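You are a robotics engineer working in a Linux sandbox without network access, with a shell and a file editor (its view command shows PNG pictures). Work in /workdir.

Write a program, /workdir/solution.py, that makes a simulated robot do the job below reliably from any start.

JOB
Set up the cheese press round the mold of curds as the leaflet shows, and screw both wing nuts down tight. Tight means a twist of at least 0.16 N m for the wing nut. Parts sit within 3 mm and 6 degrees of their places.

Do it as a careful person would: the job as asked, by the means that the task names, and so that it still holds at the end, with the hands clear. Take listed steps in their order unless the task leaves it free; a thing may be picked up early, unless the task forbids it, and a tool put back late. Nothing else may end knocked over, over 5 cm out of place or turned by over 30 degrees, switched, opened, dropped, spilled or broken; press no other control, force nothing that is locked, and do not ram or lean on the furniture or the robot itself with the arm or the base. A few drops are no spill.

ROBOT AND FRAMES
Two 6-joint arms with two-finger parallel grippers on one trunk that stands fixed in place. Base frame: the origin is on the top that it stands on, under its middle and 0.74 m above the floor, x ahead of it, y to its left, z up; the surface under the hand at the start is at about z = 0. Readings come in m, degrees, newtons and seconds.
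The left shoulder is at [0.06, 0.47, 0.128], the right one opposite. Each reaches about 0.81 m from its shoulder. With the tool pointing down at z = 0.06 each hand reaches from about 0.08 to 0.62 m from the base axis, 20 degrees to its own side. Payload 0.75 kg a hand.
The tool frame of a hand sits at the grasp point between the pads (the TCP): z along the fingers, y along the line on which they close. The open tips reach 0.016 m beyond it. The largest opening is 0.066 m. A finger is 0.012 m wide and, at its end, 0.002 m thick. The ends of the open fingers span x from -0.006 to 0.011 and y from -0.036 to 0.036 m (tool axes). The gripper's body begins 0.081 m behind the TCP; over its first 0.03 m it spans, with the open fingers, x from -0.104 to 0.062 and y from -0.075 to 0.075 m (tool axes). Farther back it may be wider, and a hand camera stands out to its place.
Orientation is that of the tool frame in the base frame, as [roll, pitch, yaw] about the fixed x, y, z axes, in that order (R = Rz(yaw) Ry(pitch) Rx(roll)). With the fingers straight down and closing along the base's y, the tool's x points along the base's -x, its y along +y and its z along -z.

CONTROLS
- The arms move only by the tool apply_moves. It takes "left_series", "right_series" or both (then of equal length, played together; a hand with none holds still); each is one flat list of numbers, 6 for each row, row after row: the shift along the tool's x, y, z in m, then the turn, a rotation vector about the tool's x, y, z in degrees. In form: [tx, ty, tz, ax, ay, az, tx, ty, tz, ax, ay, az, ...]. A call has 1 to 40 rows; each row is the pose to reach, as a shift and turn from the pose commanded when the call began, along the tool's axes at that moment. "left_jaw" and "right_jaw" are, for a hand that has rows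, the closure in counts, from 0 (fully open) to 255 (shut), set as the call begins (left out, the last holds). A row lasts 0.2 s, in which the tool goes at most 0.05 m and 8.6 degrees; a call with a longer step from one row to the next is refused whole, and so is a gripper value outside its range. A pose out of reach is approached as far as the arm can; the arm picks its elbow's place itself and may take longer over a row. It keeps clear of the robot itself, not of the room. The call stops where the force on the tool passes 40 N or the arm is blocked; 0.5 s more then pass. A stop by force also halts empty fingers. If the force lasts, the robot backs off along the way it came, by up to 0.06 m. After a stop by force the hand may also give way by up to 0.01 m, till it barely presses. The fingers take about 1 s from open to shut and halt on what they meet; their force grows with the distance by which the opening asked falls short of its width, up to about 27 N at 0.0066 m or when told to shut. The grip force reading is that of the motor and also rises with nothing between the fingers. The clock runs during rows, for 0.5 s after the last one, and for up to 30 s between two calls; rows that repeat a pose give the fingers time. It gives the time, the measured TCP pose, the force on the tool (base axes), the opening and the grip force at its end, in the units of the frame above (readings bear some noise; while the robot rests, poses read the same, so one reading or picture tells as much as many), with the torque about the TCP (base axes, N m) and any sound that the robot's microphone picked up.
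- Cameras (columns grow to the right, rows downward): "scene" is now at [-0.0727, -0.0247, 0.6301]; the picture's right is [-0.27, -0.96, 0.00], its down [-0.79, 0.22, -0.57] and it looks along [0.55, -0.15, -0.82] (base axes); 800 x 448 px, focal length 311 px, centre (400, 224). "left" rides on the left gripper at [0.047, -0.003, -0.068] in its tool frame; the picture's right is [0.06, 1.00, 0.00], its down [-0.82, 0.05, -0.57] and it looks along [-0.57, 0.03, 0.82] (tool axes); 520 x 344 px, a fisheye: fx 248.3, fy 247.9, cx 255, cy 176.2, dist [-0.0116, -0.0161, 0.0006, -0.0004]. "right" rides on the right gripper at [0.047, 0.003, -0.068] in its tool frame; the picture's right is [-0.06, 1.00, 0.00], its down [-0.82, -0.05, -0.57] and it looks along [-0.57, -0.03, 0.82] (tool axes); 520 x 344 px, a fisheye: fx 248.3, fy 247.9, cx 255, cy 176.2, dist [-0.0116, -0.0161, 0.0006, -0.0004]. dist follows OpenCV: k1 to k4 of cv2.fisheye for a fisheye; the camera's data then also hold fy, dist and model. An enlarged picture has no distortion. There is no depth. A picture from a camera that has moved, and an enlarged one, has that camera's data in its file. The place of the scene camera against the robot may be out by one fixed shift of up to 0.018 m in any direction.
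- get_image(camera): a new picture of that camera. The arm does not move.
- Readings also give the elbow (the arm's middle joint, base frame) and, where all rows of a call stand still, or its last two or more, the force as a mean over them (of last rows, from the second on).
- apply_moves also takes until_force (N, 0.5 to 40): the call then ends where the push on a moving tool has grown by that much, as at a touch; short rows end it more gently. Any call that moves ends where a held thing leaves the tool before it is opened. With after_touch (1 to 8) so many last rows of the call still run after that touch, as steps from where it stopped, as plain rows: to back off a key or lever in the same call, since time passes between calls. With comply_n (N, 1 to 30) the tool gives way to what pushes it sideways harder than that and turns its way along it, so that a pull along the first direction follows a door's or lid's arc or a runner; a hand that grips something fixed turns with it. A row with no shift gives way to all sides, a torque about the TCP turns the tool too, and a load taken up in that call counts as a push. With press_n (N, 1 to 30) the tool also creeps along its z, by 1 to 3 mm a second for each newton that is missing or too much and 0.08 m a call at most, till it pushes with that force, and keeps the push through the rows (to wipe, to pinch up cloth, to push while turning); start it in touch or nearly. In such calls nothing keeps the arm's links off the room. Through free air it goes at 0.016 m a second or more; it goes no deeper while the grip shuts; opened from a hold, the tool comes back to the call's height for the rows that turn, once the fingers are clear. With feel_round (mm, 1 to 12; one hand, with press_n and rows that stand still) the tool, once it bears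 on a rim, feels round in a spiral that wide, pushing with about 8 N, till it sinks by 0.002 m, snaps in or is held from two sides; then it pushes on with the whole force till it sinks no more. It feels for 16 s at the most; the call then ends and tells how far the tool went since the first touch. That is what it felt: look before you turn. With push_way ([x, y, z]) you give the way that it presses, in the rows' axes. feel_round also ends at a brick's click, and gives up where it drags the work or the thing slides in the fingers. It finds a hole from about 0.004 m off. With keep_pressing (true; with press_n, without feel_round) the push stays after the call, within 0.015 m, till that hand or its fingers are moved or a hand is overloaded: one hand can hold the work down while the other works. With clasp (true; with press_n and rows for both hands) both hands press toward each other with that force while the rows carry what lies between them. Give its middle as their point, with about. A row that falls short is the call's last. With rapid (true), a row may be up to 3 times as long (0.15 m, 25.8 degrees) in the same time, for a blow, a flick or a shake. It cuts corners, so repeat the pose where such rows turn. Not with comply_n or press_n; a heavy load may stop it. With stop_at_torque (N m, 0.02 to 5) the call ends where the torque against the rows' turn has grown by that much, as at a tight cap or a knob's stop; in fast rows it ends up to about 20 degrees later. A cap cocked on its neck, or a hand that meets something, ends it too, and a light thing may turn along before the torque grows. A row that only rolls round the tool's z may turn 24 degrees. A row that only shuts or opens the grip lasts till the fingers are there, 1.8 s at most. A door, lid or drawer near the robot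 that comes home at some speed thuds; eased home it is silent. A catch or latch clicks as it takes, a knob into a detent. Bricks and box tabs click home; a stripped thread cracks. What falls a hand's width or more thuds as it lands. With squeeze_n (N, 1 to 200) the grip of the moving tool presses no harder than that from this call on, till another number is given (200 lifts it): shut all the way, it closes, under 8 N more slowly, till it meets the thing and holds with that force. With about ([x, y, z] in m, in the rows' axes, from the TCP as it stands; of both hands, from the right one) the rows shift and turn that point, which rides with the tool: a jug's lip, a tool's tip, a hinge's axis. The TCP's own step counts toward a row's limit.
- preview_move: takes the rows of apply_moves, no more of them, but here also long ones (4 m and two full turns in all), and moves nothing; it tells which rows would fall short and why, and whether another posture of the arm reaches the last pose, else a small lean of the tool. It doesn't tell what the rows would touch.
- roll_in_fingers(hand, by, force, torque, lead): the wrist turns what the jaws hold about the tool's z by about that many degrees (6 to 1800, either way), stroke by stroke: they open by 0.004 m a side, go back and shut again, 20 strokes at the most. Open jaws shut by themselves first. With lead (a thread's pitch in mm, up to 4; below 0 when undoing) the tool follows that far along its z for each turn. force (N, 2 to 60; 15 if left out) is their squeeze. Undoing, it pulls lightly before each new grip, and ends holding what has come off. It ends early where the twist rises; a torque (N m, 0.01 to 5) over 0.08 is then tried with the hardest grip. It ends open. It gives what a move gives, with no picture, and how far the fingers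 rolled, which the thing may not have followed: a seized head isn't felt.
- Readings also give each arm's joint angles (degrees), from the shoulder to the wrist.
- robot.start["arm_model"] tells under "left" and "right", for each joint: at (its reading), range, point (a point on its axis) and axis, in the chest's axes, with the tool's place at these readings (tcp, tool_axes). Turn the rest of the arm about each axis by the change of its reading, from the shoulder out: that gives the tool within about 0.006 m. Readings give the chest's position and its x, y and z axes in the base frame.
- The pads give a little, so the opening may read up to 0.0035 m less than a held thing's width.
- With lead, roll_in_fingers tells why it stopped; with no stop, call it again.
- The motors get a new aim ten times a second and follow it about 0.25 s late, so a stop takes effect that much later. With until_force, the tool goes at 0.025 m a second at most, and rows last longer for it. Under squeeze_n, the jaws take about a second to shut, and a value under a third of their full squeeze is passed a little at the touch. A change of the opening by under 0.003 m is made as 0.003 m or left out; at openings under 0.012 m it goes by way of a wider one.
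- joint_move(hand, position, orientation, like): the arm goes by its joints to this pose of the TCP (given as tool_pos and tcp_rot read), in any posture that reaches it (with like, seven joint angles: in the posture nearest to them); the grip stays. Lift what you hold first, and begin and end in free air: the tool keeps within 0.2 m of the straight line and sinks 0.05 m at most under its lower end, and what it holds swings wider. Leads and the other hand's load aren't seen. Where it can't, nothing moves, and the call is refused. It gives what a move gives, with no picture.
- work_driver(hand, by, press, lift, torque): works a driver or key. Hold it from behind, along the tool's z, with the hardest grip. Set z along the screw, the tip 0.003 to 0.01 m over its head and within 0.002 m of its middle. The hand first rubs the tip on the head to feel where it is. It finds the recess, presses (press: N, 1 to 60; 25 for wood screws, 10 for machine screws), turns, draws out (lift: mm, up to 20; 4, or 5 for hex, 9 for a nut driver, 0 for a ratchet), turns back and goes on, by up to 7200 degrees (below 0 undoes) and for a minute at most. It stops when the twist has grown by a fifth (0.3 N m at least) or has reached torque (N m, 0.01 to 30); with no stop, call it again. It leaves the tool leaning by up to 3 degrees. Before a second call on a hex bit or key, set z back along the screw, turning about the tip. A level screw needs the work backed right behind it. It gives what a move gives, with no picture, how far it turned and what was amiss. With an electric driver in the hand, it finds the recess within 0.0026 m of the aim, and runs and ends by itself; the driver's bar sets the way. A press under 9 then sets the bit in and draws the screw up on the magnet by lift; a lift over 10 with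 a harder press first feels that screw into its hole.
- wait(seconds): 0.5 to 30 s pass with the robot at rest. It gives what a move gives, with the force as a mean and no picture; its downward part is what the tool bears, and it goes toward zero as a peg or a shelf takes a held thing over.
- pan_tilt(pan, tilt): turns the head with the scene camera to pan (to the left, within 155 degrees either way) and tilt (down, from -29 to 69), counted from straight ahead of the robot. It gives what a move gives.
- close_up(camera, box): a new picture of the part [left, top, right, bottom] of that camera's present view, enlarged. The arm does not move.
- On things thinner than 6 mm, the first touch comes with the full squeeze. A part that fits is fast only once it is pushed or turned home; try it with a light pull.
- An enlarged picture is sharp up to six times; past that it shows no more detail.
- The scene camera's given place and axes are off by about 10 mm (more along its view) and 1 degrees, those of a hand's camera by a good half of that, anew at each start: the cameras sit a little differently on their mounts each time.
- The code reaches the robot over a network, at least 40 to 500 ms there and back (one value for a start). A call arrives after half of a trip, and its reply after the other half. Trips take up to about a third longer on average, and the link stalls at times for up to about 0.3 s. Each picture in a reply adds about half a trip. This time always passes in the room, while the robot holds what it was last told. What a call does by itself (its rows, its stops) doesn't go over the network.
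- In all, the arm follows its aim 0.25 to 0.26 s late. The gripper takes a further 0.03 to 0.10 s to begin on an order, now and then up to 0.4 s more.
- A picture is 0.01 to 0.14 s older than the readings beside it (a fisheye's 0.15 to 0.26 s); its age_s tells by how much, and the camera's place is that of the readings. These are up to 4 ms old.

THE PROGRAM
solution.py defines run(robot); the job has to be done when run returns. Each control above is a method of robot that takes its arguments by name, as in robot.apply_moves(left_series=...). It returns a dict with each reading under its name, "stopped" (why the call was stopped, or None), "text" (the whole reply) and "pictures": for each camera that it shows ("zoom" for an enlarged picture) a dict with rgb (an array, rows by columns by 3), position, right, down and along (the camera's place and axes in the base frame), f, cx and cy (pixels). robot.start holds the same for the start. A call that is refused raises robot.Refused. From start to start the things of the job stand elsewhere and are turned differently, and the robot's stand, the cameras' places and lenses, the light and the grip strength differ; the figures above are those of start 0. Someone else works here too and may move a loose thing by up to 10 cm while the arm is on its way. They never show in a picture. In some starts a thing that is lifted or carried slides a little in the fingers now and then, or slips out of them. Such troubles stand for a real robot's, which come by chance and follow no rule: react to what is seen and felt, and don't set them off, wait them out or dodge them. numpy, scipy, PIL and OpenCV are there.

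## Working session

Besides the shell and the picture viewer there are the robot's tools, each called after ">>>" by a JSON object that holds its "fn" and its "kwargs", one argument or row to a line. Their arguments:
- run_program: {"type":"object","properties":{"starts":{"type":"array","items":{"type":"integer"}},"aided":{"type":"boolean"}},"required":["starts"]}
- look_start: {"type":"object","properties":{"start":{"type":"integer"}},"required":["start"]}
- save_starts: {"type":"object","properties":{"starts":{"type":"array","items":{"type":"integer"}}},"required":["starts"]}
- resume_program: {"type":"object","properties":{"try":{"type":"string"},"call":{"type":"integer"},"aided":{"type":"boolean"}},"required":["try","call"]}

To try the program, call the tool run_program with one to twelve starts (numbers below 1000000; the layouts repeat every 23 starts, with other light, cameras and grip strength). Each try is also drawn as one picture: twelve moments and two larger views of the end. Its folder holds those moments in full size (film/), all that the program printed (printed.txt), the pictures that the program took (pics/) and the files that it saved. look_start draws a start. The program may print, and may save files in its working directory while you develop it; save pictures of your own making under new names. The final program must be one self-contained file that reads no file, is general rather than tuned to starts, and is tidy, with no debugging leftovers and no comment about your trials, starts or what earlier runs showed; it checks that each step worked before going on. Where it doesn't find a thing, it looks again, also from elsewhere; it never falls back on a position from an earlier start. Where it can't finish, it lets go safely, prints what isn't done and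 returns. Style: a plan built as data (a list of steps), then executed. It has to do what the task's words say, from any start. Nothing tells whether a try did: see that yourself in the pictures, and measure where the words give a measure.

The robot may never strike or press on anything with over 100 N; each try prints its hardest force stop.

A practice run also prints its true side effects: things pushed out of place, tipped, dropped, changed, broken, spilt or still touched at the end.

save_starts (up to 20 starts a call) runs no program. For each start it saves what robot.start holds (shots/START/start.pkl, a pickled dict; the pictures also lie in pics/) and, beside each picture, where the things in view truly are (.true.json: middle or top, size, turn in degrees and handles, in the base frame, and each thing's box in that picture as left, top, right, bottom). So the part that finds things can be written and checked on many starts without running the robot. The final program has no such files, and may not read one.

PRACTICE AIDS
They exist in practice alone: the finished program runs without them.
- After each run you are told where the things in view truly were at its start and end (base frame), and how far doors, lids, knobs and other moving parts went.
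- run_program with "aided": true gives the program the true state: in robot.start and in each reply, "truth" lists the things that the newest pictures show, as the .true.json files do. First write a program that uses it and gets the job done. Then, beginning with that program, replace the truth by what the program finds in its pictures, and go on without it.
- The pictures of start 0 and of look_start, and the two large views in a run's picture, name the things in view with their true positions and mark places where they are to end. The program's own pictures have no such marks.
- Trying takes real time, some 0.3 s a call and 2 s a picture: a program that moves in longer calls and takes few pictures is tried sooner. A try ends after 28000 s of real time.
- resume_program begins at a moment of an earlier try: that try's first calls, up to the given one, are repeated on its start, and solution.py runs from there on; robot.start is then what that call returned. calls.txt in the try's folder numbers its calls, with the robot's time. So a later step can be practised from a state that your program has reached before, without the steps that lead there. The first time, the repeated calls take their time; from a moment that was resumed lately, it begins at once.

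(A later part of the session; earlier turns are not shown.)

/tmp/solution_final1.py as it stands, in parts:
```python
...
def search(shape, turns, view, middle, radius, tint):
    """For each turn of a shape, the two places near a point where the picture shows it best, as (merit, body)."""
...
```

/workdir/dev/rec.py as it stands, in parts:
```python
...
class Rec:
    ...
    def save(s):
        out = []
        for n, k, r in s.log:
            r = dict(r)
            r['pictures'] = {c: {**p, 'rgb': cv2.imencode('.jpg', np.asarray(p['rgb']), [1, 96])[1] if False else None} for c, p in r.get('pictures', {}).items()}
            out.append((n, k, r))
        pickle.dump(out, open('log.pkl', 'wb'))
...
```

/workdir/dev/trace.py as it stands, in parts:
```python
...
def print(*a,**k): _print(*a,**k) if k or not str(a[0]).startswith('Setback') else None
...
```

>>> {"fn": "run_program", "kwargs": {
  "starts": [20,21,22,1013,2028,3042,4056,5071,6084,7099,8113,9131],
  "aided": false
}}

```text
start 20: the program ran to its end; ended at 1379 s after 752 calls; force stops 0; side effects: none; picture: runs/040_start20/film.png
truly, at the start (base frame, m): drip pan middle [0.204, 0.339, 0.021], turned 81.0 degrees; cheese mold middle [0.5, 0.381, 0.053], turned 71.0 degrees; follower disc middle [0.317, -0.195, 0.026], turned -148.0 degrees; pusher block middle [0.359, -0.352, 0.035], turned 121.0 degrees; cross bar middle [0.47, -0.226, 0.02], turned 85.0 degrees; thrust collar middle [0.22, -0.126, 0.017], turned -111.0 degrees; thrust collar middle [0.154, -0.259, 0.007], turned 2.0 degrees; wing nut middle [0.177, -0.382, 0.009], turned -89.0 degrees; wing nut middle [0.219, -0.26, 0.019], turned -110.0 degrees; cheese press base middle [0.305, 0.05,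 0.095], turned -90.0 degrees; blue peg board middle [0.352, -0.253, 0.009], turned -88.0 degrees; cheese press leaflet middle [0.64, 0.044, 0.133], turned -91.0 degrees; blue cutting board middle [0.339, 0.342, 0.005], turned -86.0 degrees
truly, at the end (base frame, m): drip pan middle [0.305, 0.05, 0.044], turned 22.0 degrees; cheese mold middle [0.305, 0.05, 0.079], turned 31.0 degrees; follower disc middle [0.305, 0.051, 0.105], turned -98.0 degrees; pusher block middle [0.305, 0.051, 0.124], turned -165.0 degrees; cross bar middle [0.305, 0.05, 0.159], turned 90.0 degrees; thrust collar middle [0.305, 0.15, 0.176], turned -74.0 degrees; thrust collar middle [0.305, -0.05, 0.176], turned -9.0 degrees; wing nut middle [0.305, 0.15, 0.195], turned -131.0 degrees; wing nut middle [0.305, -0.05, 0.195], turned 161.0 degrees; blue cutting board middle [0.339, 0.342, 0.005], turned -86.0 degrees; blue peg board middle [0.352, -0.253, 0.009], turned -88.0 degrees
Setback with left wing nut: the right arm was stopped: stopped in row 12 (right hand): the held thing left the tool; the commanded pose is now the measured one
The right wing nut bore a twist of 0.72 N m.
The left wing nut bore a twist of 0.47 N m.
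The press is set up and tight.

start 21: the program ran to its end; ended at 1834 s after 767 calls; force stops 0; side effects: none; picture: runs/040_start21/film.png
truly, at the start (base frame, m): drip pan middle [0.19, 0.244, 0.021], turned 180.0 degrees; cheese mold middle [0.445, 0.308, 0.053], turned 133.0 degrees; follower disc middle [0.376, -0.323, 0.026], turned 12.0 degrees; pusher block middle [0.395, -0.487, 0.035], turned 144.0 degrees; cross bar middle [0.466, -0.359, 0.02], turned -90.0 degrees; thrust collar middle [0.191, -0.494, 0.01], turned 85.0 degrees; thrust collar middle [0.272, -0.21, 0.012], turned -116.0 degrees; wing nut middle [0.191, -0.219, 0.009], turned 167.0 degrees; wing nut middle [0.281, -0.459, 0.019], turned 83.0 degrees; blue peg board middle [0.366, -0.359, 0.009], turned -90.0 degrees; blue cutting board middle [0.343, 0.254, 0.005], turned -92.0 degrees; cheese press base middle [0.305, -0.05, 0.095], turned -90.0 degrees
truly, at the end (base frame, m): drip pan middle [0.305, -0.049, 0.044], turned 171.0 degrees; cheese mold middle [0.305, -0.049, 0.079], turned 96.0 degrees; follower disc middle [0.305, -0.049, 0.105], turned 54.0 degrees; pusher block middle [0.306, -0.049, 0.124], turned -149.0 degrees; cross bar middle [0.304, -0.05, 0.159], turned -90.0 degrees; thrust collar middle [0.305, -0.15, 0.176], turned -139.0 degrees; thrust collar middle [0.305, 0.05, 0.176], turned 100.0 degrees; wing nut middle [0.305, -0.15, 0.195], turned -29.0 degrees; wing nut middle [0.305, 0.05, 0.195], turned 90.0 degrees; blue peg board middle [0.366, -0.36, 0.009], turned -90.0 degrees; blue cutting board middle [0.343, 0.254, 0.005], turned -92.0 degrees
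Setback with right collar: the right hand is held back
The right wing nut bore a twist of 0.41 N m.
Setback with tightening the left wing nut: the left wing nut is not tight on its collar
The left wing nut bore a twist of 0.45 N m.
The press is set up and tight.

start 22: the program ran to its end; ended at 1600 s after 843 calls; force stops 0; side effects: none; picture: runs/040_start22/film.png
truly, at the start (base frame, m): drip pan middle [0.222, 0.287, 0.021], turned -3.0 degrees; cheese mold middle [0.448, 0.356, 0.053], turned 9.0 degrees; follower disc middle [0.349, -0.187, 0.026], turned -156.0 degrees; pusher block middle [0.576, -0.289, 0.021], turned -83.0 degrees; cross bar middle [0.456, -0.274, 0.02], turned -92.0 degrees; thrust collar middle [0.298, -0.339, 0.017], turned 13.0 degrees; thrust collar middle [0.146, -0.352, 0.007], turned -103.0 degrees; wing nut middle [0.147, -0.296, 0.009], turned -112.0 degrees; wing nut middle [0.184, -0.188, 0.009], turned 36.0 degrees; cheese press base middle [0.305, 0.05, 0.095], turned -90.0 degrees; blue peg board middle [0.356, -0.271, 0.009], turned -92.0 degrees; cheese press leaflet middle [0.645, 0.05, 0.133], turned -90.0 degrees; blue cutting board middle [0.346, 0.343, 0.005], turned -86.0 degrees
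truly, at the end (base frame, m): drip pan middle [0.305, 0.05, 0.044], turned 18.0 degrees; cheese mold middle [0.304, 0.05, 0.079], turned -38.0 degrees; follower disc middle [0.304, 0.049, 0.105], turned -110.0 degrees; pusher block middle [0.304, 0.049, 0.124], turned 180.0 degrees; cross bar middle [0.305, 0.05, 0.159], turned -90.0 degrees; thrust collar middle [0.305, -0.05, 0.176], turned 36.0 degrees; thrust collar middle [0.304, 0.15, 0.176], turned -26.0 degrees; wing nut middle [0.305, 0.15, 0.195], turned -134.0 degrees; wing nut middle [0.305, -0.05, 0.195], turned 169.0 degrees; blue cutting board middle [0.346, 0.343, 0.005], turned -86.0 degrees; blue peg board middle [0.356, -0.271, 0.009], turned -92.0 degrees
Setback with drip pan: the left arm was stopped: stopped in row 5 (left hand): the held thing left the tool; the commanded pose is now the measured one
The right wing nut bore a twist of 0.44 N m.
The left wing nut bore a twist of 0.50 N m.
The press is set up and tight.

start 1013: the program ran to its end; ended at 1313 s after 742 calls; force stops 0; side effects: none; picture: runs/040_start1013/film.png
truly, at the start (base frame, m): drip pan middle [0.24, 0.305, 0.021], turned -57.0 degrees; cheese mold middle [0.414, 0.319, 0.053], turned -171.0 degrees; follower disc middle [0.333, -0.329, 0.026], turned 0.0 degrees; pusher block middle [0.308, -0.492, 0.035], turned -75.0 degrees; cross bar middle [0.453, -0.395, 0.02], turned 103.0 degrees; thrust collar middle [0.205, -0.224, 0.017], turned 9.0 degrees; thrust collar middle [0.16, -0.369, 0.007], turned -20.0 degrees; wing nut middle [0.215, -0.349, 0.019], turned 166.0 degrees; wing nut middle [0.225, -0.482, 0.019], turned -23.0 degrees; blue cutting board middle [0.341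, 0.292, 0.005], turned -93.0 degrees; blue peg board middle [0.358, -0.363, 0.009], turned -91.0 degrees
truly, at the end (base frame, m): drip pan middle [0.306, -0.05, 0.044], turned -122.0 degrees; cheese mold middle [0.305, -0.05, 0.079], turned 114.0 degrees; follower disc middle [0.305, -0.049, 0.105], turned 42.0 degrees; pusher block middle [0.305, -0.049, 0.124], turned 5.0 degrees; cross bar middle [0.305, -0.05, 0.159], turned 89.0 degrees; thrust collar middle [0.304, 0.05, 0.176], turned 93.0 degrees; thrust collar middle [0.304, -0.15, 0.176], turned 0.0 degrees; wing nut middle [0.305, 0.05, 0.195], turned 51.0 degrees; wing nut middle [0.305, -0.15, 0.195], turned -131.0 degrees; blue peg board middle [0.358, -0.363, 0.009], turned -91.0 degrees; blue cutting board middle [0.341, 0.292, 0.005], turned -93.0 degrees
The right wing nut bore a twist of 0.44 N m.
The left wing nut bore a twist of 0.50 N m.
The press is set up and tight.

start 2028: the program ran to its end; ended at 1482 s after 674 calls; force stops 0; side effects: none; picture: runs/040_start2028/film.png
truly, at the start (base frame, m): drip pan middle [0.183, 0.321, 0.021], turned 6.0 degrees; cheese mold middle [0.473, 0.351, 0.053], turned 65.0 degrees; follower disc middle [0.358, -0.229, 0.026], turned 158.0 degrees; pusher block middle [0.396, -0.43, 0.035], turned 18.0 degrees; cross bar middle [0.455, -0.305, 0.02], turned -90.0 degrees; thrust collar middle [0.251, -0.257, 0.017], turned 81.0 degrees; thrust collar middle [0.17, -0.269, 0.007], turned 28.0 degrees; wing nut middle [0.223, -0.354, 0.019], turned -161.0 degrees; wing nut middle [0.249, -0.44, 0.019], turned -141.0 degrees; blue cutting board middle [0.32, 0.346, 0.005], turned -100.0 degrees; blue peg board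 middle [0.355, -0.305, 0.009], turned -90.0 degrees
truly, at the end (base frame, m): drip pan middle [0.306, 0.0, 0.044], turned -54.0 degrees; cheese mold middle [0.305, 0.001, 0.079], turned -1.0 degrees; follower disc middle [0.305, 0.001, 0.105], turned 180.0 degrees; pusher block middle [0.305, 0.0, 0.124], turned 71.0 degrees; cross bar middle [0.305, 0.0, 0.159], turned -90.0 degrees; thrust collar middle [0.305, -0.1, 0.176], turned 90.0 degrees; thrust collar middle [0.305, 0.1, 0.176], turned -67.0 degrees; wing nut middle [0.305, 0.1, 0.195], turned 70.0 degrees; wing nut middle [0.305, -0.1, 0.195], turned 148.0 degrees; blue cutting board middle [0.32, 0.346, 0.005], turned -100.0 degrees; blue peg board middle [0.355, -0.305, 0.009], turned -90.0 degrees
The right wing nut bore a twist of 0.40 N m.
The left wing nut bore a twist of 0.46 N m.
The press is set up and tight.

start 3042: the program ran to its end; ended at 1418 s after 783 calls; force stops 0; side effects: none; picture: runs/040_start3042/film.png
truly, at the start (base frame, m): drip pan middle [0.181, 0.232, 0.021], turned 117.0 degrees; cheese mold middle [0.415, 0.24, 0.053], turned -14.0 degrees; follower disc middle [0.339, -0.28, 0.026], turned -167.0 degrees; pusher block middle [0.355, -0.495, 0.035], turned -44.0 degrees; cross bar middle [0.465, -0.312, 0.02], turned -110.0 degrees; thrust collar middle [0.254, -0.3, 0.017], turned 170.0 degrees; thrust collar middle [0.247, -0.486, 0.017], turned -91.0 degrees; wing nut middle [0.174, -0.227, 0.009], turned -36.0 degrees; wing nut middle [0.161, -0.329, 0.009], turned -83.0 degrees; cheese press base middle [0.305, -0.05, 0.095], turned -90.0 degrees; blue peg board middle [0.363, -0.363, 0.009], turned -91.0 degrees; blue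 cutting board middle [0.35, 0.236, 0.005], turned -89.0 degrees; cheese press leaflet middle [0.645, -0.05, 0.133], turned -90.0 degrees
truly, at the end (base frame, m): drip pan middle [0.305, -0.05, 0.044], turned 132.0 degrees; cheese mold middle [0.305, -0.049, 0.079], turned -44.0 degrees; follower disc middle [0.305, -0.05, 0.105], turned -148.0 degrees; pusher block middle [0.305, -0.051, 0.124], turned -2.0 degrees; cross bar middle [0.305, -0.05, 0.159], turned -90.0 degrees; thrust collar middle [0.306, 0.049, 0.176], turned -43.0 degrees; thrust collar middle [0.305, -0.151, 0.176], turned -32.0 degrees; wing nut middle [0.305, -0.15, 0.195], turned -31.0 degrees; wing nut middle [0.305, 0.05, 0.195], turned 40.0 degrees; blue peg board middle [0.363, -0.363, 0.009], turned -91.0 degrees
Setback with left collar: the part sits too crookedly in the fingers
The right wing nut bore a twist of 0.55 N m.
The left wing nut bore a twist of 0.50 N m.
The press is set up and tight.

start 4056: the program ran to its end; ended at 1916 s after 930 calls; force stops 0; side effects: none; picture: runs/040_start4056/film.png
truly, at the start (base frame, m): drip pan middle [0.194, 0.172, 0.021], turned -87.0 degrees; cheese mold middle [0.441, 0.299, 0.053], turned -83.0 degrees; follower disc middle [0.363, -0.33, 0.026], turned -19.0 degrees; pusher block middle [0.393, -0.43, 0.035], turned 25.0 degrees; cross bar middle [0.455, -0.373, 0.02], turned -93.0 degrees; thrust collar middle [0.143, -0.319, 0.007], turned -121.0 degrees; thrust collar middle [0.208, -0.441, 0.017], turned 124.0 degrees; wing nut middle [0.217, -0.324, 0.019], turned 137.0 degrees; wing nut middle [0.172, -0.381, 0.009], turned 143.0 degrees; blue cutting board middle [0.32, 0.237,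 0.005], turned -89.0 degrees; blue peg board middle [0.355, -0.369, 0.009], turned -93.0 degrees
truly, at the end (base frame, m): drip pan middle [0.305, -0.049, 0.044], turned -82.0 degrees; cheese mold middle [0.305, -0.05, 0.079], turned -160.0 degrees; follower disc middle [0.305, -0.05, 0.105], turned 27.0 degrees; pusher block middle [0.306, -0.049, 0.124], turned 49.0 degrees; cross bar middle [0.304, -0.051, 0.159], turned -90.0 degrees; thrust collar middle [0.305, -0.15, 0.176], turned -135.0 degrees; thrust collar middle [0.305, 0.05, 0.176], turned 41.0 degrees; wing nut middle [0.305, -0.15, 0.195], turned 151.0 degrees; wing nut middle [0.305, 0.05, 0.195], turned 26.0 degrees; blue peg board middle [0.355, -0.369, 0.009], turned -93.0 degrees; blue cutting board middle [0.32, 0.237, 0.005], turned -89.0 degrees
Setback with mold: the left hand is held back
Setback with left wing nut: the fingers missed the part
The right wing nut bore a twist of 0.52 N m.
The left wing nut bore a twist of 0.42 N m.
The press is set up and tight.

start 5071: the program ran to its end; ended at 1355 s after 654 calls; force stops 0; side effects: none; picture: runs/040_start5071/film.png
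truly, at the start (base frame, m): drip pan middle [0.227, 0.39, 0.021], turned -124.0 degrees; cheese mold middle [0.402, 0.334, 0.053], turned -84.0 degrees; follower disc middle [0.34, -0.24, 0.026], turned -90.0 degrees; pusher block middle [0.366, -0.418, 0.035], turned 78.0 degrees; cross bar middle [0.48, -0.269, 0.02], turned 108.0 degrees; thrust collar middle [0.209, -0.171, 0.017], turned -170.0 degrees; thrust collar middle [0.229, -0.381, 0.017], turned 79.0 degrees; wing nut middle [0.177, -0.301, 0.011], turned 70.0 degrees; wing nut middle [0.15, -0.236, 0.009], turned -15.0 degrees; cheese press base middle [0.305, 0.0, 0.095], turned -90.0 degrees; blue peg board middle [0.355, -0.305, 0.009], turned -90.0 degrees; cheese press leaflet middle [0.645, 0.0, 0.133], turned -90.0 degrees; blue cutting board middle [0.347, 0.349, 0.005], turned -84.0 degrees
truly, at the end (base frame, m): drip pan middle [0.305, 0.001, 0.044], turned 167.0 degrees; cheese mold middle [0.305, 0.001, 0.079], turned -132.0 degrees; follower disc middle [0.304, 0.001, 0.105], turned -65.0 degrees; pusher block middle [0.304, 0.0, 0.124], turned 115.0 degrees; cross bar middle [0.305, 0.0, 0.159], turned 90.0 degrees; thrust collar middle [0.306, 0.1, 0.176], turned -140.0 degrees; thrust collar middle [0.305, -0.1, 0.176], turned 114.0 degrees; wing nut middle [0.305, 0.1, 0.195], turned -85.0 degrees; wing nut middle [0.305, -0.1, 0.195], turned -18.0 degrees; blue cutting board middle [0.347, 0.349, 0.005], turned -84.0 degrees; blue peg board middle [0.355, -0.305, 0.009], turned -90.0 degrees
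The right wing nut bore a twist of 0.45 N m.
The left wing nut bore a twist of 0.40 N m.
The press is set up and tight.

start 6084: the program ran to its end; ended at 1448 s after 788 calls; force stops 0; side effects: none; picture: runs/040_start6084/film.png
truly, at the start (base frame, m): drip pan middle [0.214, 0.316, 0.021], turned 141.0 degrees; cheese mold middle [0.468, 0.365, 0.053], turned 21.0 degrees; follower disc middle [0.307, -0.393, 0.026], turned -87.0 degrees; pusher block middle [0.329, -0.279, 0.035], turned -54.0 degrees; cross bar middle [0.431, -0.383, 0.02], turned 70.0 degrees; thrust collar middle [0.29, -0.105, 0.012], turned -125.0 degrees; thrust collar middle [0.177, -0.403, 0.007], turned -29.0 degrees; wing nut middle [0.14, -0.335, 0.009], turned 86.0 degrees; wing nut middle [0.222, -0.163, 0.019], turned -43.0 degrees; blue cutting board middle [0.347, 0.347, 0.005], turned -89.0 degrees; blue peg board middle [0.355, -0.255, 0.009], turned -90.0 degrees
truly, at the end (base frame, m): drip pan middle [0.305, 0.051, 0.044], turned 108.0 degrees; cheese mold middle [0.304, 0.05, 0.079], turned -8.0 degrees; follower disc middle [0.304, 0.051, 0.105], turned -43.0 degrees; pusher block middle [0.303, 0.05, 0.124], turned -8.0 degrees; cross bar middle [0.304, 0.049, 0.159], turned 90.0 degrees; thrust collar middle [0.305, 0.151, 0.176], turned -82.0 degrees; thrust collar middle [0.305, -0.05, 0.176], turned -71.0 degrees; wing nut middle [0.305, 0.15, 0.195], turned 103.0 degrees; wing nut middle [0.305, -0.05, 0.195], turned 157.0 degrees; blue cutting board middle [0.347, 0.347, 0.005], turned -89.0 degrees; blue peg board middle [0.355, -0.255, 0.009], turned -90.0 degrees
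Setback with pusher: the part has been moved
The right wing nut bore a twist of 0.41 N m.
The left wing nut bore a twist of 0.41 N m.
The press is set up and tight.

start 7099: the program ran to its end; ended at 1633 s after 836 calls; force stops 0; side effects: none; picture: runs/040_start7099/film.png
truly, at the start (base frame, m): drip pan middle [0.21, 0.279, 0.021], turned 83.0 degrees; cheese mold middle [0.407, 0.313, 0.053], turned 72.0 degrees; follower disc middle [0.334, -0.277, 0.026], turned -108.0 degrees; pusher block middle [0.399, -0.418, 0.035], turned -121.0 degrees; cross bar middle [0.455, -0.303, 0.02], turned -86.0 degrees; thrust collar middle [0.149, -0.237, 0.007], turned -165.0 degrees; thrust collar middle [0.212, -0.431, 0.017], turned -4.0 degrees; wing nut middle [0.243, -0.309, 0.019], turned -90.0 degrees; wing nut middle [0.283, -0.402, 0.019], turned -86.0 degrees; blue cutting board middle [0.366, 0.35, 0.005], turned -89.0 degrees; blue peg board middle [0.355, -0.309, 0.009], turned -86.0 degrees
truly, at the end (base frame, m): drip pan middle [0.306, 0.0, 0.044], turned 60.0 degrees; cheese mold middle [0.305, 0.0, 0.079], turned 53.0 degrees; follower disc middle [0.305, 0.0, 0.105], turned -100.0 degrees; pusher block middle [0.305, -0.001, 0.124], turned -94.0 degrees; cross bar middle [0.305, 0.0, 0.159], turned -90.0 degrees; thrust collar middle [0.306, -0.1, 0.176], turned -174.0 degrees; thrust collar middle [0.305, 0.1, 0.176], turned -142.0 degrees; wing nut middle [0.305, 0.1, 0.195], turned -140.0 degrees; wing nut middle [0.306, -0.1, 0.195], turned 158.0 degrees; blue cutting board middle [0.366, 0.35, 0.005], turned -89.0 degrees; blue peg board middle [0.355, -0.309, 0.009], turned -86.0 degrees
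Setback with pusher: the right arm was stopped: stopped in row 8 (right hand): the held thing left the tool; the commanded pose is now the measured one
Setback with cross bar: the part has been moved
The right wing nut bore a twist of 0.51 N m.
The left wing nut bore a twist of 0.47 N m.
The press is set up and tight.

start 8113: the program ran to its end; ended at 1664 s after 805 calls; force stops 0; side effects: none; picture: runs/040_start8113/film.png
truly, at the start (base frame, m): drip pan middle [0.249, 0.386, 0.021], turned 129.0 degrees; cheese mold middle [0.446, 0.31, 0.053], turned -13.0 degrees; follower disc middle [0.333, -0.285, 0.026], turned -53.0 degrees; pusher block middle [0.363, -0.438, 0.021], turned -167.0 degrees; cross bar middle [0.45, -0.214, 0.02], turned -86.0 degrees; thrust collar middle [0.148, -0.381, 0.007], turned 95.0 degrees; thrust collar middle [0.181, -0.296, 0.012], turned -96.0 degrees; wing nut middle [0.232, -0.188, 0.019], turned 10.0 degrees; wing nut middle [0.157, -0.157, 0.009], turned -142.0 degrees; cheese press base middle [0.305, 0.05, 0.095], turned -90.0 degrees; cheese press leaflet middle [0.638, 0.083, 0.133], turned -91.0 degrees; blue peg board middle [0.355, -0.255, 0.009], turned -90.0 degrees; blue cutting board middle [0.346, 0.385, 0.005], turned -88.0 degrees
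truly, at the end (base frame, m): drip pan middle [0.304, 0.05, 0.044], turned 100.0 degrees; cheese mold middle [0.305, 0.051, 0.079], turned -41.0 degrees; follower disc middle [0.305, 0.05, 0.105], turned -18.0 degrees; pusher block middle [0.305, 0.05, 0.124], turned -111.0 degrees; cross bar middle [0.305, 0.049, 0.159], turned -90.0 degrees; thrust collar middle [0.304, -0.05, 0.176], turned -166.0 degrees; thrust collar middle [0.304, 0.15, 0.176], turned -117.0 degrees; wing nut middle [0.305, 0.15, 0.195], turned -130.0 degrees; wing nut middle [0.305, -0.05, 0.195], turned 160.0 degrees; blue cutting board middle [0.346, 0.385, 0.005], turned -88.0 degrees; blue peg board middle [0.355, -0.255, 0.009], turned -90.0 degrees
Setback with drip pan: the part has been moved
Setback with left wing nut: the left hand is held back
The right wing nut bore a twist of 0.46 N m.
The left wing nut bore a twist of 0.43 N m.
The press is set up and tight.

start 9131: the program ran to its end; ended at 1727 s after 901 calls; force stops 0; side effects: none; picture: runs/040_start9131/film.png
truly, at the start (base frame, m): drip pan middle [0.174, 0.251, 0.02], turned -39.0 degrees; cheese mold middle [0.464, 0.299, 0.053], turned -140.0 degrees; follower disc middle [0.444, -0.352, 0.026], turned -7.0 degrees; pusher block middle [0.336, -0.332, 0.035], turned 160.0 degrees; cross bar middle [0.433, -0.45, 0.02], turned -177.0 degrees; thrust collar middle [0.19, -0.469, 0.011], turned 99.0 degrees; thrust collar middle [0.292, -0.275, 0.017], turned -153.0 degrees; wing nut middle [0.168, -0.239, 0.009], turned -91.0 degrees; wing nut middle [0.191, -0.34, 0.009], turned 61.0 degrees; blue peg board middle [0.363, -0.337, 0.009], turned -88.0 degrees; blue cutting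 board middle [0.349, 0.299, 0.005], turned -87.0 degrees; cheese press base middle [0.305, -0.05, 0.095], turned -90.0 degrees
truly, at the end (base frame, m): drip pan middle [0.303, -0.05, 0.044], turned -28.0 degrees; cheese mold middle [0.304, -0.05, 0.079], turned 169.0 degrees; follower disc middle [0.305, -0.049, 0.105], turned 24.0 degrees; pusher block middle [0.304, -0.05, 0.124], turned -155.0 degrees; cross bar middle [0.305, -0.051, 0.159], turned -90.0 degrees; thrust collar middle [0.305, 0.051, 0.176], turned 30.0 degrees; thrust collar middle [0.305, -0.15, 0.176], turned -140.0 degrees; wing nut middle [0.305, 0.05, 0.195], turned 79.0 degrees; wing nut middle [0.305, -0.15, 0.195], turned 155.0 degrees; blue peg board middle [0.363, -0.337, 0.009], turned -88.0 degrees; blue cutting board middle [0.349, 0.299, 0.005], turned -87.0 degrees
Setback with mold: the left hand is held back
The right wing nut bore a twist of 0.41 N m.
The left wing nut bore a twist of 0.40 N m.
The press is set up and tight.
```

```bash
cd /workdir; ls runs/040_start21; head -5 runs/040_start21/calls.txt | cut -c1-250; tail -130 runs/040_start21/calls.txt | cut -c1-200; ls runs/040_start21/pics | wc -l;  ls runs/040_start21/pics | tail -30
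```

```text
calls.txt
film
film.png
pics
printed.txt
solution.py
1 2.2 s apply_moves
2 5.1 s apply_moves
3 6.8 s pan_tilt
4 7.3 s get_image
5 8.7 s close_up
638 1527.0 s apply_moves
639 1530.1 s apply_moves
640 1531.3 s apply_moves
641 1533.5 s apply_moves
642 1536.7 s apply_moves
643 1537.2 s close_up
644 1540.6 s apply_moves
645 1542.0 s apply_moves
646 1543.4 s apply_moves
647 1544.8 s apply_moves
648 1546.2 s apply_moves
649 1548.4 s apply_moves
650 1551.6 s apply_moves
651 1552.8 s apply_moves
652 1554.8 s apply_moves
653 1558.0 s apply_moves
654 1558.5 s close_up
655 1561.9 s apply_moves
656 1564.1 s apply_moves
657 1567.3 s apply_moves
658 1568.5 s apply_moves
659 1570.7 s apply_moves
660 1573.9 s apply_moves
661 1574.4 s close_up
662 1577.8 s apply_moves
663 1580.0 s apply_moves
664 1583.2 s apply_moves
665 1584.4 s apply_moves
666 1586.6 s apply_moves
667 1589.8 s apply_moves
668 1590.3 s close_up
669 1593.8 s apply_moves
670 1596.0 s apply_moves
671 1599.3 s apply_moves
672 1600.5 s apply_moves
673 1602.5 s apply_moves
674 1605.7 s apply_moves
675 1606.2 s close_up
676 1609.5 s apply_moves
677 1611.8 s apply_moves
678 1615.0 s apply_moves
679 1616.2 s apply_moves
680 1618.4 s apply_moves
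681 1621.6 s apply_moves
682 1622.0 s close_up
683 1626.2 s apply_moves
684 1629.5 s apply_moves
685 1630.7 s apply_moves
686 1632.9 s apply_moves
687 1636.1 s apply_moves
688 1636.7 s close_up
689 1640.9 s apply_moves
690 1644.1 s apply_moves
691 1645.3 s apply_moves
692 1647.5 s apply_moves
693 1650.7 s apply_moves
694 1651.3 s close_up
695 1655.5 s apply_moves
696 1658.7 s apply_moves
697 1659.9 s apply_moves
698 1662.1 s apply_moves
699 1665.3 s apply_moves
700 1665.8 s close_up
701 1669.2 s apply_moves
702 1671.4 s apply_moves
703 1674.5 s apply_moves
704 1676.2 s apply_moves
705 1677.8 s apply_moves
706 1679.5 s apply_moves
707 1681.0 s apply_moves
708 1682.7 s apply_moves
709 1684.3 s apply_moves
710 1685.6 s apply_moves
711 1687.9 s apply_moves
712 1690.1 s apply_moves
713 1690.6 s close_up
714 1694.8 s apply_moves
715 1695.3 s close_up
716 1702.4 s apply_moves
717 1702.9 s close_up
718 1713.2 s apply_moves
719 1714.8 s apply_moves
720 1720.9 s apply_moves
721 1721.4 s close_up
722 1725.5 s apply_moves
723 1727.0 s apply_moves
724 1729.0 s apply_moves
725 1729.5 s close_up
726 1733.8 s apply_moves
727 1735.4 s apply_moves
728 1737.0 s apply_moves
729 1738.6 s apply_moves
730 1740.2 s apply_moves
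731 1741.4 s apply_moves
732 1743.6 s apply_moves
733 1745.8 s apply_moves
734 1746.3 s close_up
735 1750.4 s apply_moves
736 1750.9 s close_up
737 1757.4 s apply_moves
738 1758.0 s close_up
739 1768.5 s apply_moves
740 1769.0 s close_up
741 1770.4 s close_up
742 1771.2 s close_up
743 1774.1 s apply_moves
744 1780.2 s apply_moves
745 1780.7 s close_up
746 1784.5 s apply_moves
747 1786.2 s apply_moves
748 1787.6 s apply_moves
749 1789.8 s apply_moves
750 1790.3 s close_up
751 1793.6 s apply_moves
752 1795.0 s apply_moves
753 1796.5 s apply_moves
754 1798.7 s apply_moves
755 1800.3 s apply_moves
756 1801.9 s apply_moves
757 1803.5 s apply_moves
758 1805.2 s apply_moves
759 1806.3 s apply_moves
760 1808.4 s apply_moves
761 1810.6 s apply_moves
762 1811.0 s close_up
763 1815.6 s apply_moves
764 1816.1 s close_up
765 1822.4 s apply_moves
766 1822.9 s close_up
767 1834.0 s apply_moves
350
775_zoom.json
775_zoom.png
777_zoom.json
777_zoom.png
782_zoom.json
782_zoom.png
786_zoom.json
786_zoom.png
795_zoom.json
795_zoom.png
797_zoom.json
797_zoom.png
799_zoom.json
799_zoom.png
801_zoom.json
801_zoom.png
802_zoom.json
802_zoom.png
803_zoom.json
803_zoom.png
806_zoom.json
806_zoom.png
811_zoom.json
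811_zoom.png
823_zoom.json
823_zoom.png
826_zoom.json
826_zoom.png
828_zoom.json
828_zoom.png
```

View /workdir/runs/040_start21/film.png

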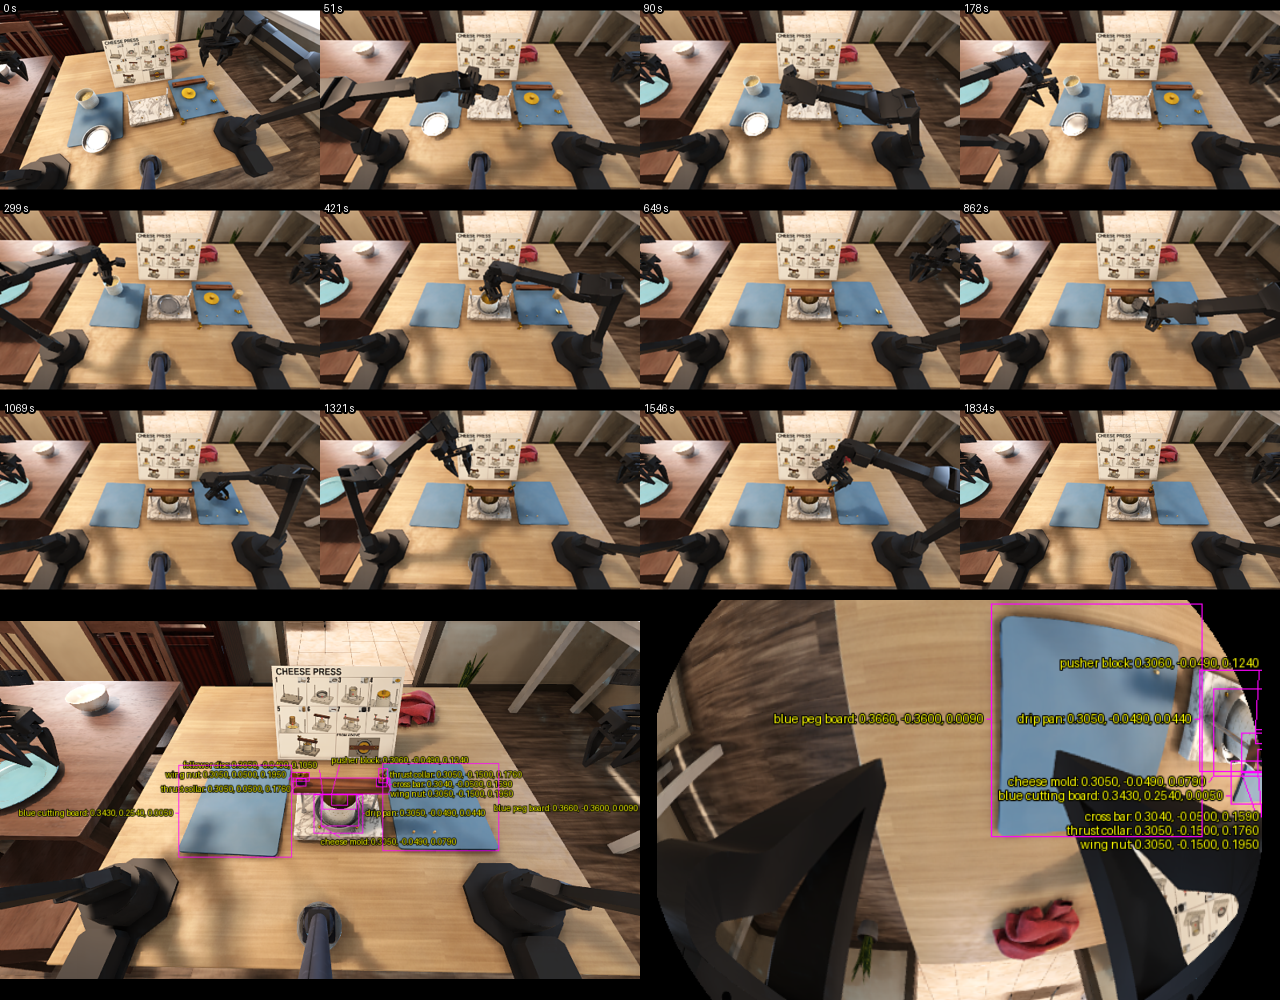

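```bash
cd /workdir/runs/040_start21/pics; python3 -c "
from PIL import Image
ims=[Image.open(f'{n}_zoom.png').convert('RGB') for n in (795,797,799,823,826,828)]
W=Image.new('RGB',(1290,860))
for i,im in enumerate(ims):
    im.thumbnail((430,430)); W.paste(im,(430*(i%3),430*(i//3)))
W.save('/workdir/dev/m21.png')"; cd ../..; for s in 4056 9131; do echo $s; sed -n 95,150p 040_start$s/calls.txt | tr '\n' ';' | sed 's/apply_moves/m/g; s/close_up/C/g'; echo; ls 040_start$s/pics | grep png | sed -n 35,60p | tr '\n' ' '; echo; done
```

```text
4056
95 253.9 s m;96 257.6 s m;97 259.1 s m;98 259.6 s C;99 262.8 s m;100 266.6 s m;101 267.1 s C;102 276.8 s m;103 277.3 s C;104 282.0 s m;105 282.5 s C;106 288.1 s m;107 290.5 s m;108 291.0 s C;109 293.3 s m;110 293.8 s C;111 295.9 s m;112 298.4 s m;113 298.9 s C;114 307.5 s m;115 310.0 s m;116 311.4 s m;117 312.8 s m;118 314.4 s m;119 317.3 s m;120 321.1 s m;121 322.6 s m;122 323.9 s m;123 325.3 s m;124 326.6 s m;125 328.1 s m;126 329.5 s m;127 330.9 s m;128 332.4 s m;129 333.7 s m;130 335.2 s m;131 336.6 s m;132 338.0 s m;133 339.3 s m;134 340.8 s m;135 342.2 s m;136 343.6 s m;137 344.9 s m;138 346.3 s m;139 347.6 s m;140 349.0 s m;141 350.4 s m;142 351.8 s m;143 353.1 s m;144 354.5 s m;145 355.7 s m;146 357.9 s m;147 359.8 s m;148 363.6 s m;149 367.4 s m;150 367.9 s C;
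126_zoom.png 129_zoom.png 132_zoom.png 134_zoom.png 137_zoom.png 140_zoom.png 143_zoom.png 184_zoom.png 185_zoom.png 186_zoom.png 189_zoom.png 191_zoom.png 194_zoom.png 197_zoom.png 200_zoom.png 206_zoom.png 218_zoom.png 221_zoom.png 224_zoom.png 226_zoom.png 230_zoom.png 232_zoom.png 235_zoom.png 239_zoom.png 265_zoom.png 268_zoom.png 
9131
95 219.5 s C;96 226.7 s m;97 226.9 s C;98 238.3 s m;99 244.0 s m;100 245.9 s m;101 251.8 s m;102 253.2 s m;103 253.5 s C;104 255.4 s m;105 256.6 s m;106 257.7 s m;107 257.9 s C;108 259.7 s m;109 262.1 s m;110 262.3 s C;111 271.3 s m;112 272.4 s m;113 272.6 s C;114 275.4 s m;115 276.5 s m;116 277.6 s m;117 278.8 s m;118 279.9 s m;119 281.0 s m;120 282.2 s m;121 283.1 s m;122 284.6 s m;123 286.4 s m;124 288.6 s m;125 288.9 s C;126 291.8 s m;127 292.0 s C;128 301.6 s m;129 306.7 s m;130 306.9 s C;131 310.0 s m;132 310.2 s C;133 315.3 s m;134 320.5 s m;135 320.7 s C;136 322.6 s m;137 322.9 s C;138 324.6 s m;139 326.9 s m;140 327.1 s C;141 331.4 s m;142 333.8 s m;143 334.0 s C;144 336.7 s m;145 337.9 s m;146 339.0 s m;147 340.1 s m;148 341.3 s m;149 342.4 s m;150 343.8 s m;
120_zoom.png 123_zoom.png 131_zoom.png 135_zoom.png 138_zoom.png 142_zoom.png 155_zoom.png 157_zoom.png 161_zoom.png 163_zoom.png 167_zoom.png 169_zoom.png 172_zoom.png 175_zoom.png 220_zoom.png 221_zoom.png 222_zoom.png 225_zoom.png 227_zoom.png 231_zoom.png 233_zoom.png 236_zoom.png 241_zoom.png 255_zoom.png 258_zoom.png 262_zoom.png 
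```

View /workdir/dev/m21.png

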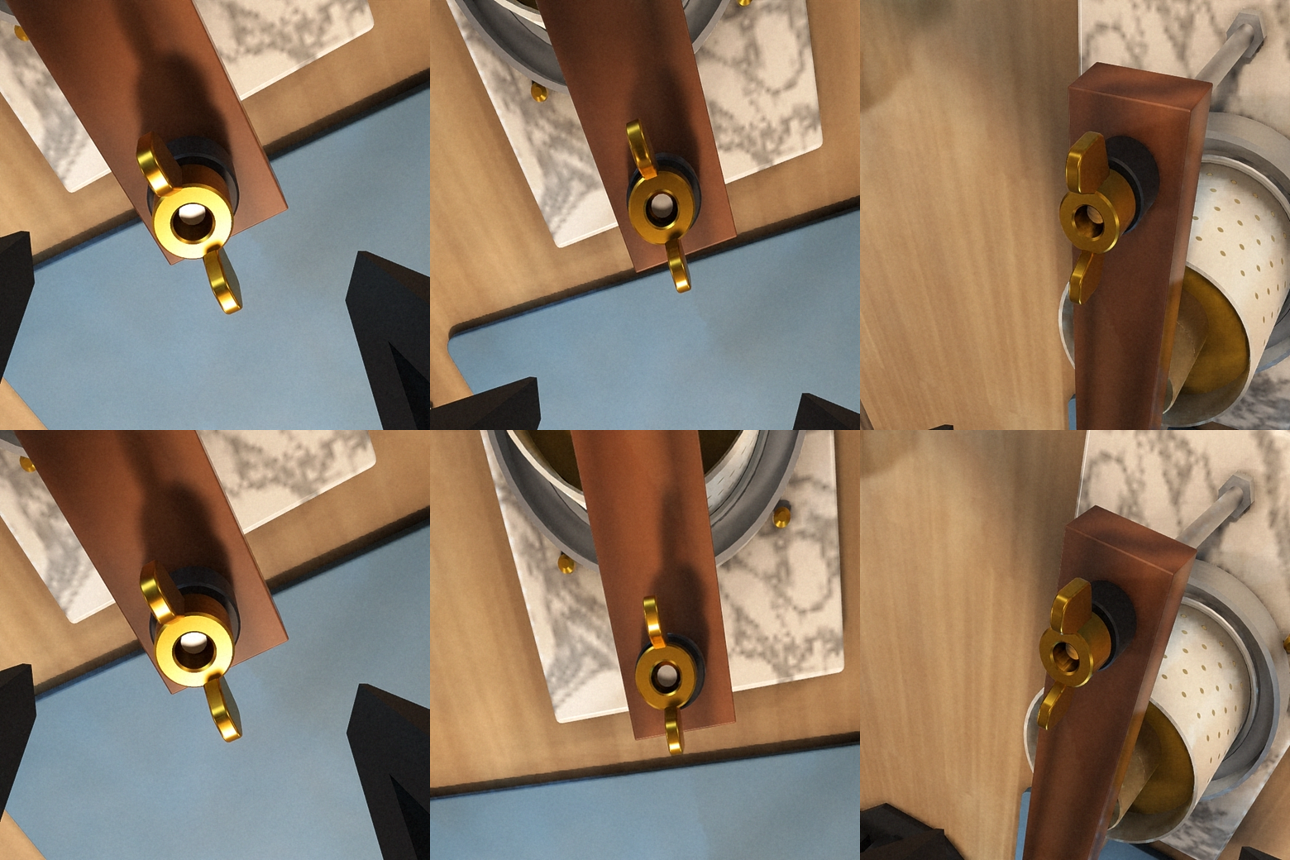

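```bash
cd /workdir; cat > /tmp/st3.py <<'E'
import glob,re,numpy as np
G=[]
for f in sorted(glob.glob('runs/03[4-9]_*/trace.txt')):
    step=None; bar=None; out={}
    for l in open(f):
        m=re.search(r'STEP (.*) t ',l)
        if m: step=m.group(1)
        m=re.search(r' seen (\w+) (-?[\d.]+) \[\s*(-?[\d.]+)\s+(-?[\d.]+)\s+(-?[\d.]+)\s*\] tilt ([\d.]+)',l)
        if m:
            if m.group(1)=='bar': bar=float(m.group(5))
            if step.startswith('tighten'): out.setdefault(step.split()[2],[]).append((float(m.group(5))-11.7-(bar-10+20)-14,float(m.group(2)),bar))
    for k,v in out.items():
        for x in v[:2]: G.append((round(x[0],1),k,x[1],x[2],f.split('/')[1]))
G.sort(); print(len(G),np.mean([g[0] for g in G]),np.std([g[0] for g in G])); print(*G[:8],sep='\n'); print(*G[-8:],sep='\n')
E
python3 /tmp/st3.py; grep -B3 "held back.*insert" runs/03[3-9]_*/trace.txt | cut -c1-200
```

```text
118 0.5661016949152541 1.1654794851631283
(-10.0, 'left', 0.64, 159.48, '035_start29')
(-0.7, 'left', 0.77, 159.97, '039_start105')
(-0.7, 'left', 0.85, 159.88, '039_start106')
(-0.6, 'left', 0.81, 159.73, '039_start108')
(-0.6, 'right', 0.8, 159.88, '039_start106')
(-0.4, 'left', 0.79, 159.38, '038_start82')
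(-0.4, 'left', 0.81, 159.46, '034_start17')
(-0.4, 'right', 0.79, 159.97, '039_start105')
(1.6, 'left', 0.8, 158.41, '039_start100')
(1.6, 'left', 0.81, 158.61, '039_start120')
(1.6, 'right', 0.82, 158.42, '036_start51')
(1.7, 'right', 0.82, 158.66, '038_start70')
(1.8, 'right', 0.8, 158.78, '038_start95')
(1.9, 'left', 0.81, 158.41, '038_start88')
(2.1, 'left', 0.76, 158.93, '039_start115')
(2.1, 'right', 0.83, 158.45, '034_start7')
runs/034_start12/trace.txt-[247]  seen bar 0.92 [ 437.68 -394.34   20.21] tilt 0.1 roll -0 err [ 0.41 -0.8   0.21]
runs/034_start12/trace.txt-[247]  move right cost 1.85 width 36 open 52 gripcost 0.20 lean 20 20 to [311.12  39.41 149.04] 0 0.4 s 
runs/034_start12/trace.txt-[257]   held bar 0.88 [-0.3  0.3  0.6  0.6 -0.2 -0.2] gap 35.3 err [ 0.18 -0.6   0.26]
runs/034_start12/trace.txt:[261] SETBACK the right hand is held back ['persist', 'mount', 'insert', 'align']
--
runs/037_start59/trace.txt-[103]  move left cost 0.33 width 3 open 17 gripcost 0.00 lean 0 0 to [315.64 -58.7   37.  ] 0 0.1 s 
runs/037_start59/trace.txt-[113]   held mold 0.83 [ 0.3 -0.2  0.7  0.8 -0.  -0.4] gap 2.7 err [-0.3  -0.39  0.02]
runs/037_start59/trace.txt-[116]   held mold 0.78 [ 0.  -0.2  0.3 -0.1 -0.  -0.1] gap 2.7 err [-0.38 -0.28  0.1 ]
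runs/037_start59/trace.txt:[118] SETBACK the left hand is held back ['persist', 'mount', 'insert', 'align']
--
runs/038_start84/trace.txt-[326]  seen collar 0.79 [ 205.1  -432.69   17.77] tilt 3.2 roll 3 err [ 0.92 -0.92  0.77]
runs/038_start84/trace.txt-[328]  move right cost 3.68 width 22 open 36 gripcost 0.40 lean 27 30 to [297.31  99.39 168.8 ] 0 0.9 s 
runs/038_start84/trace.txt-[336]   held collar 0.87 [-0.4 -0.2  0.  -0.2  2.8 -0.8] gap 20.5 err [ 0.14 -0.39  1.2 ]
runs/038_start84/trace.txt:[339] SETBACK the right hand is held back ['persist', 'mount', 'insert', 'align']
```

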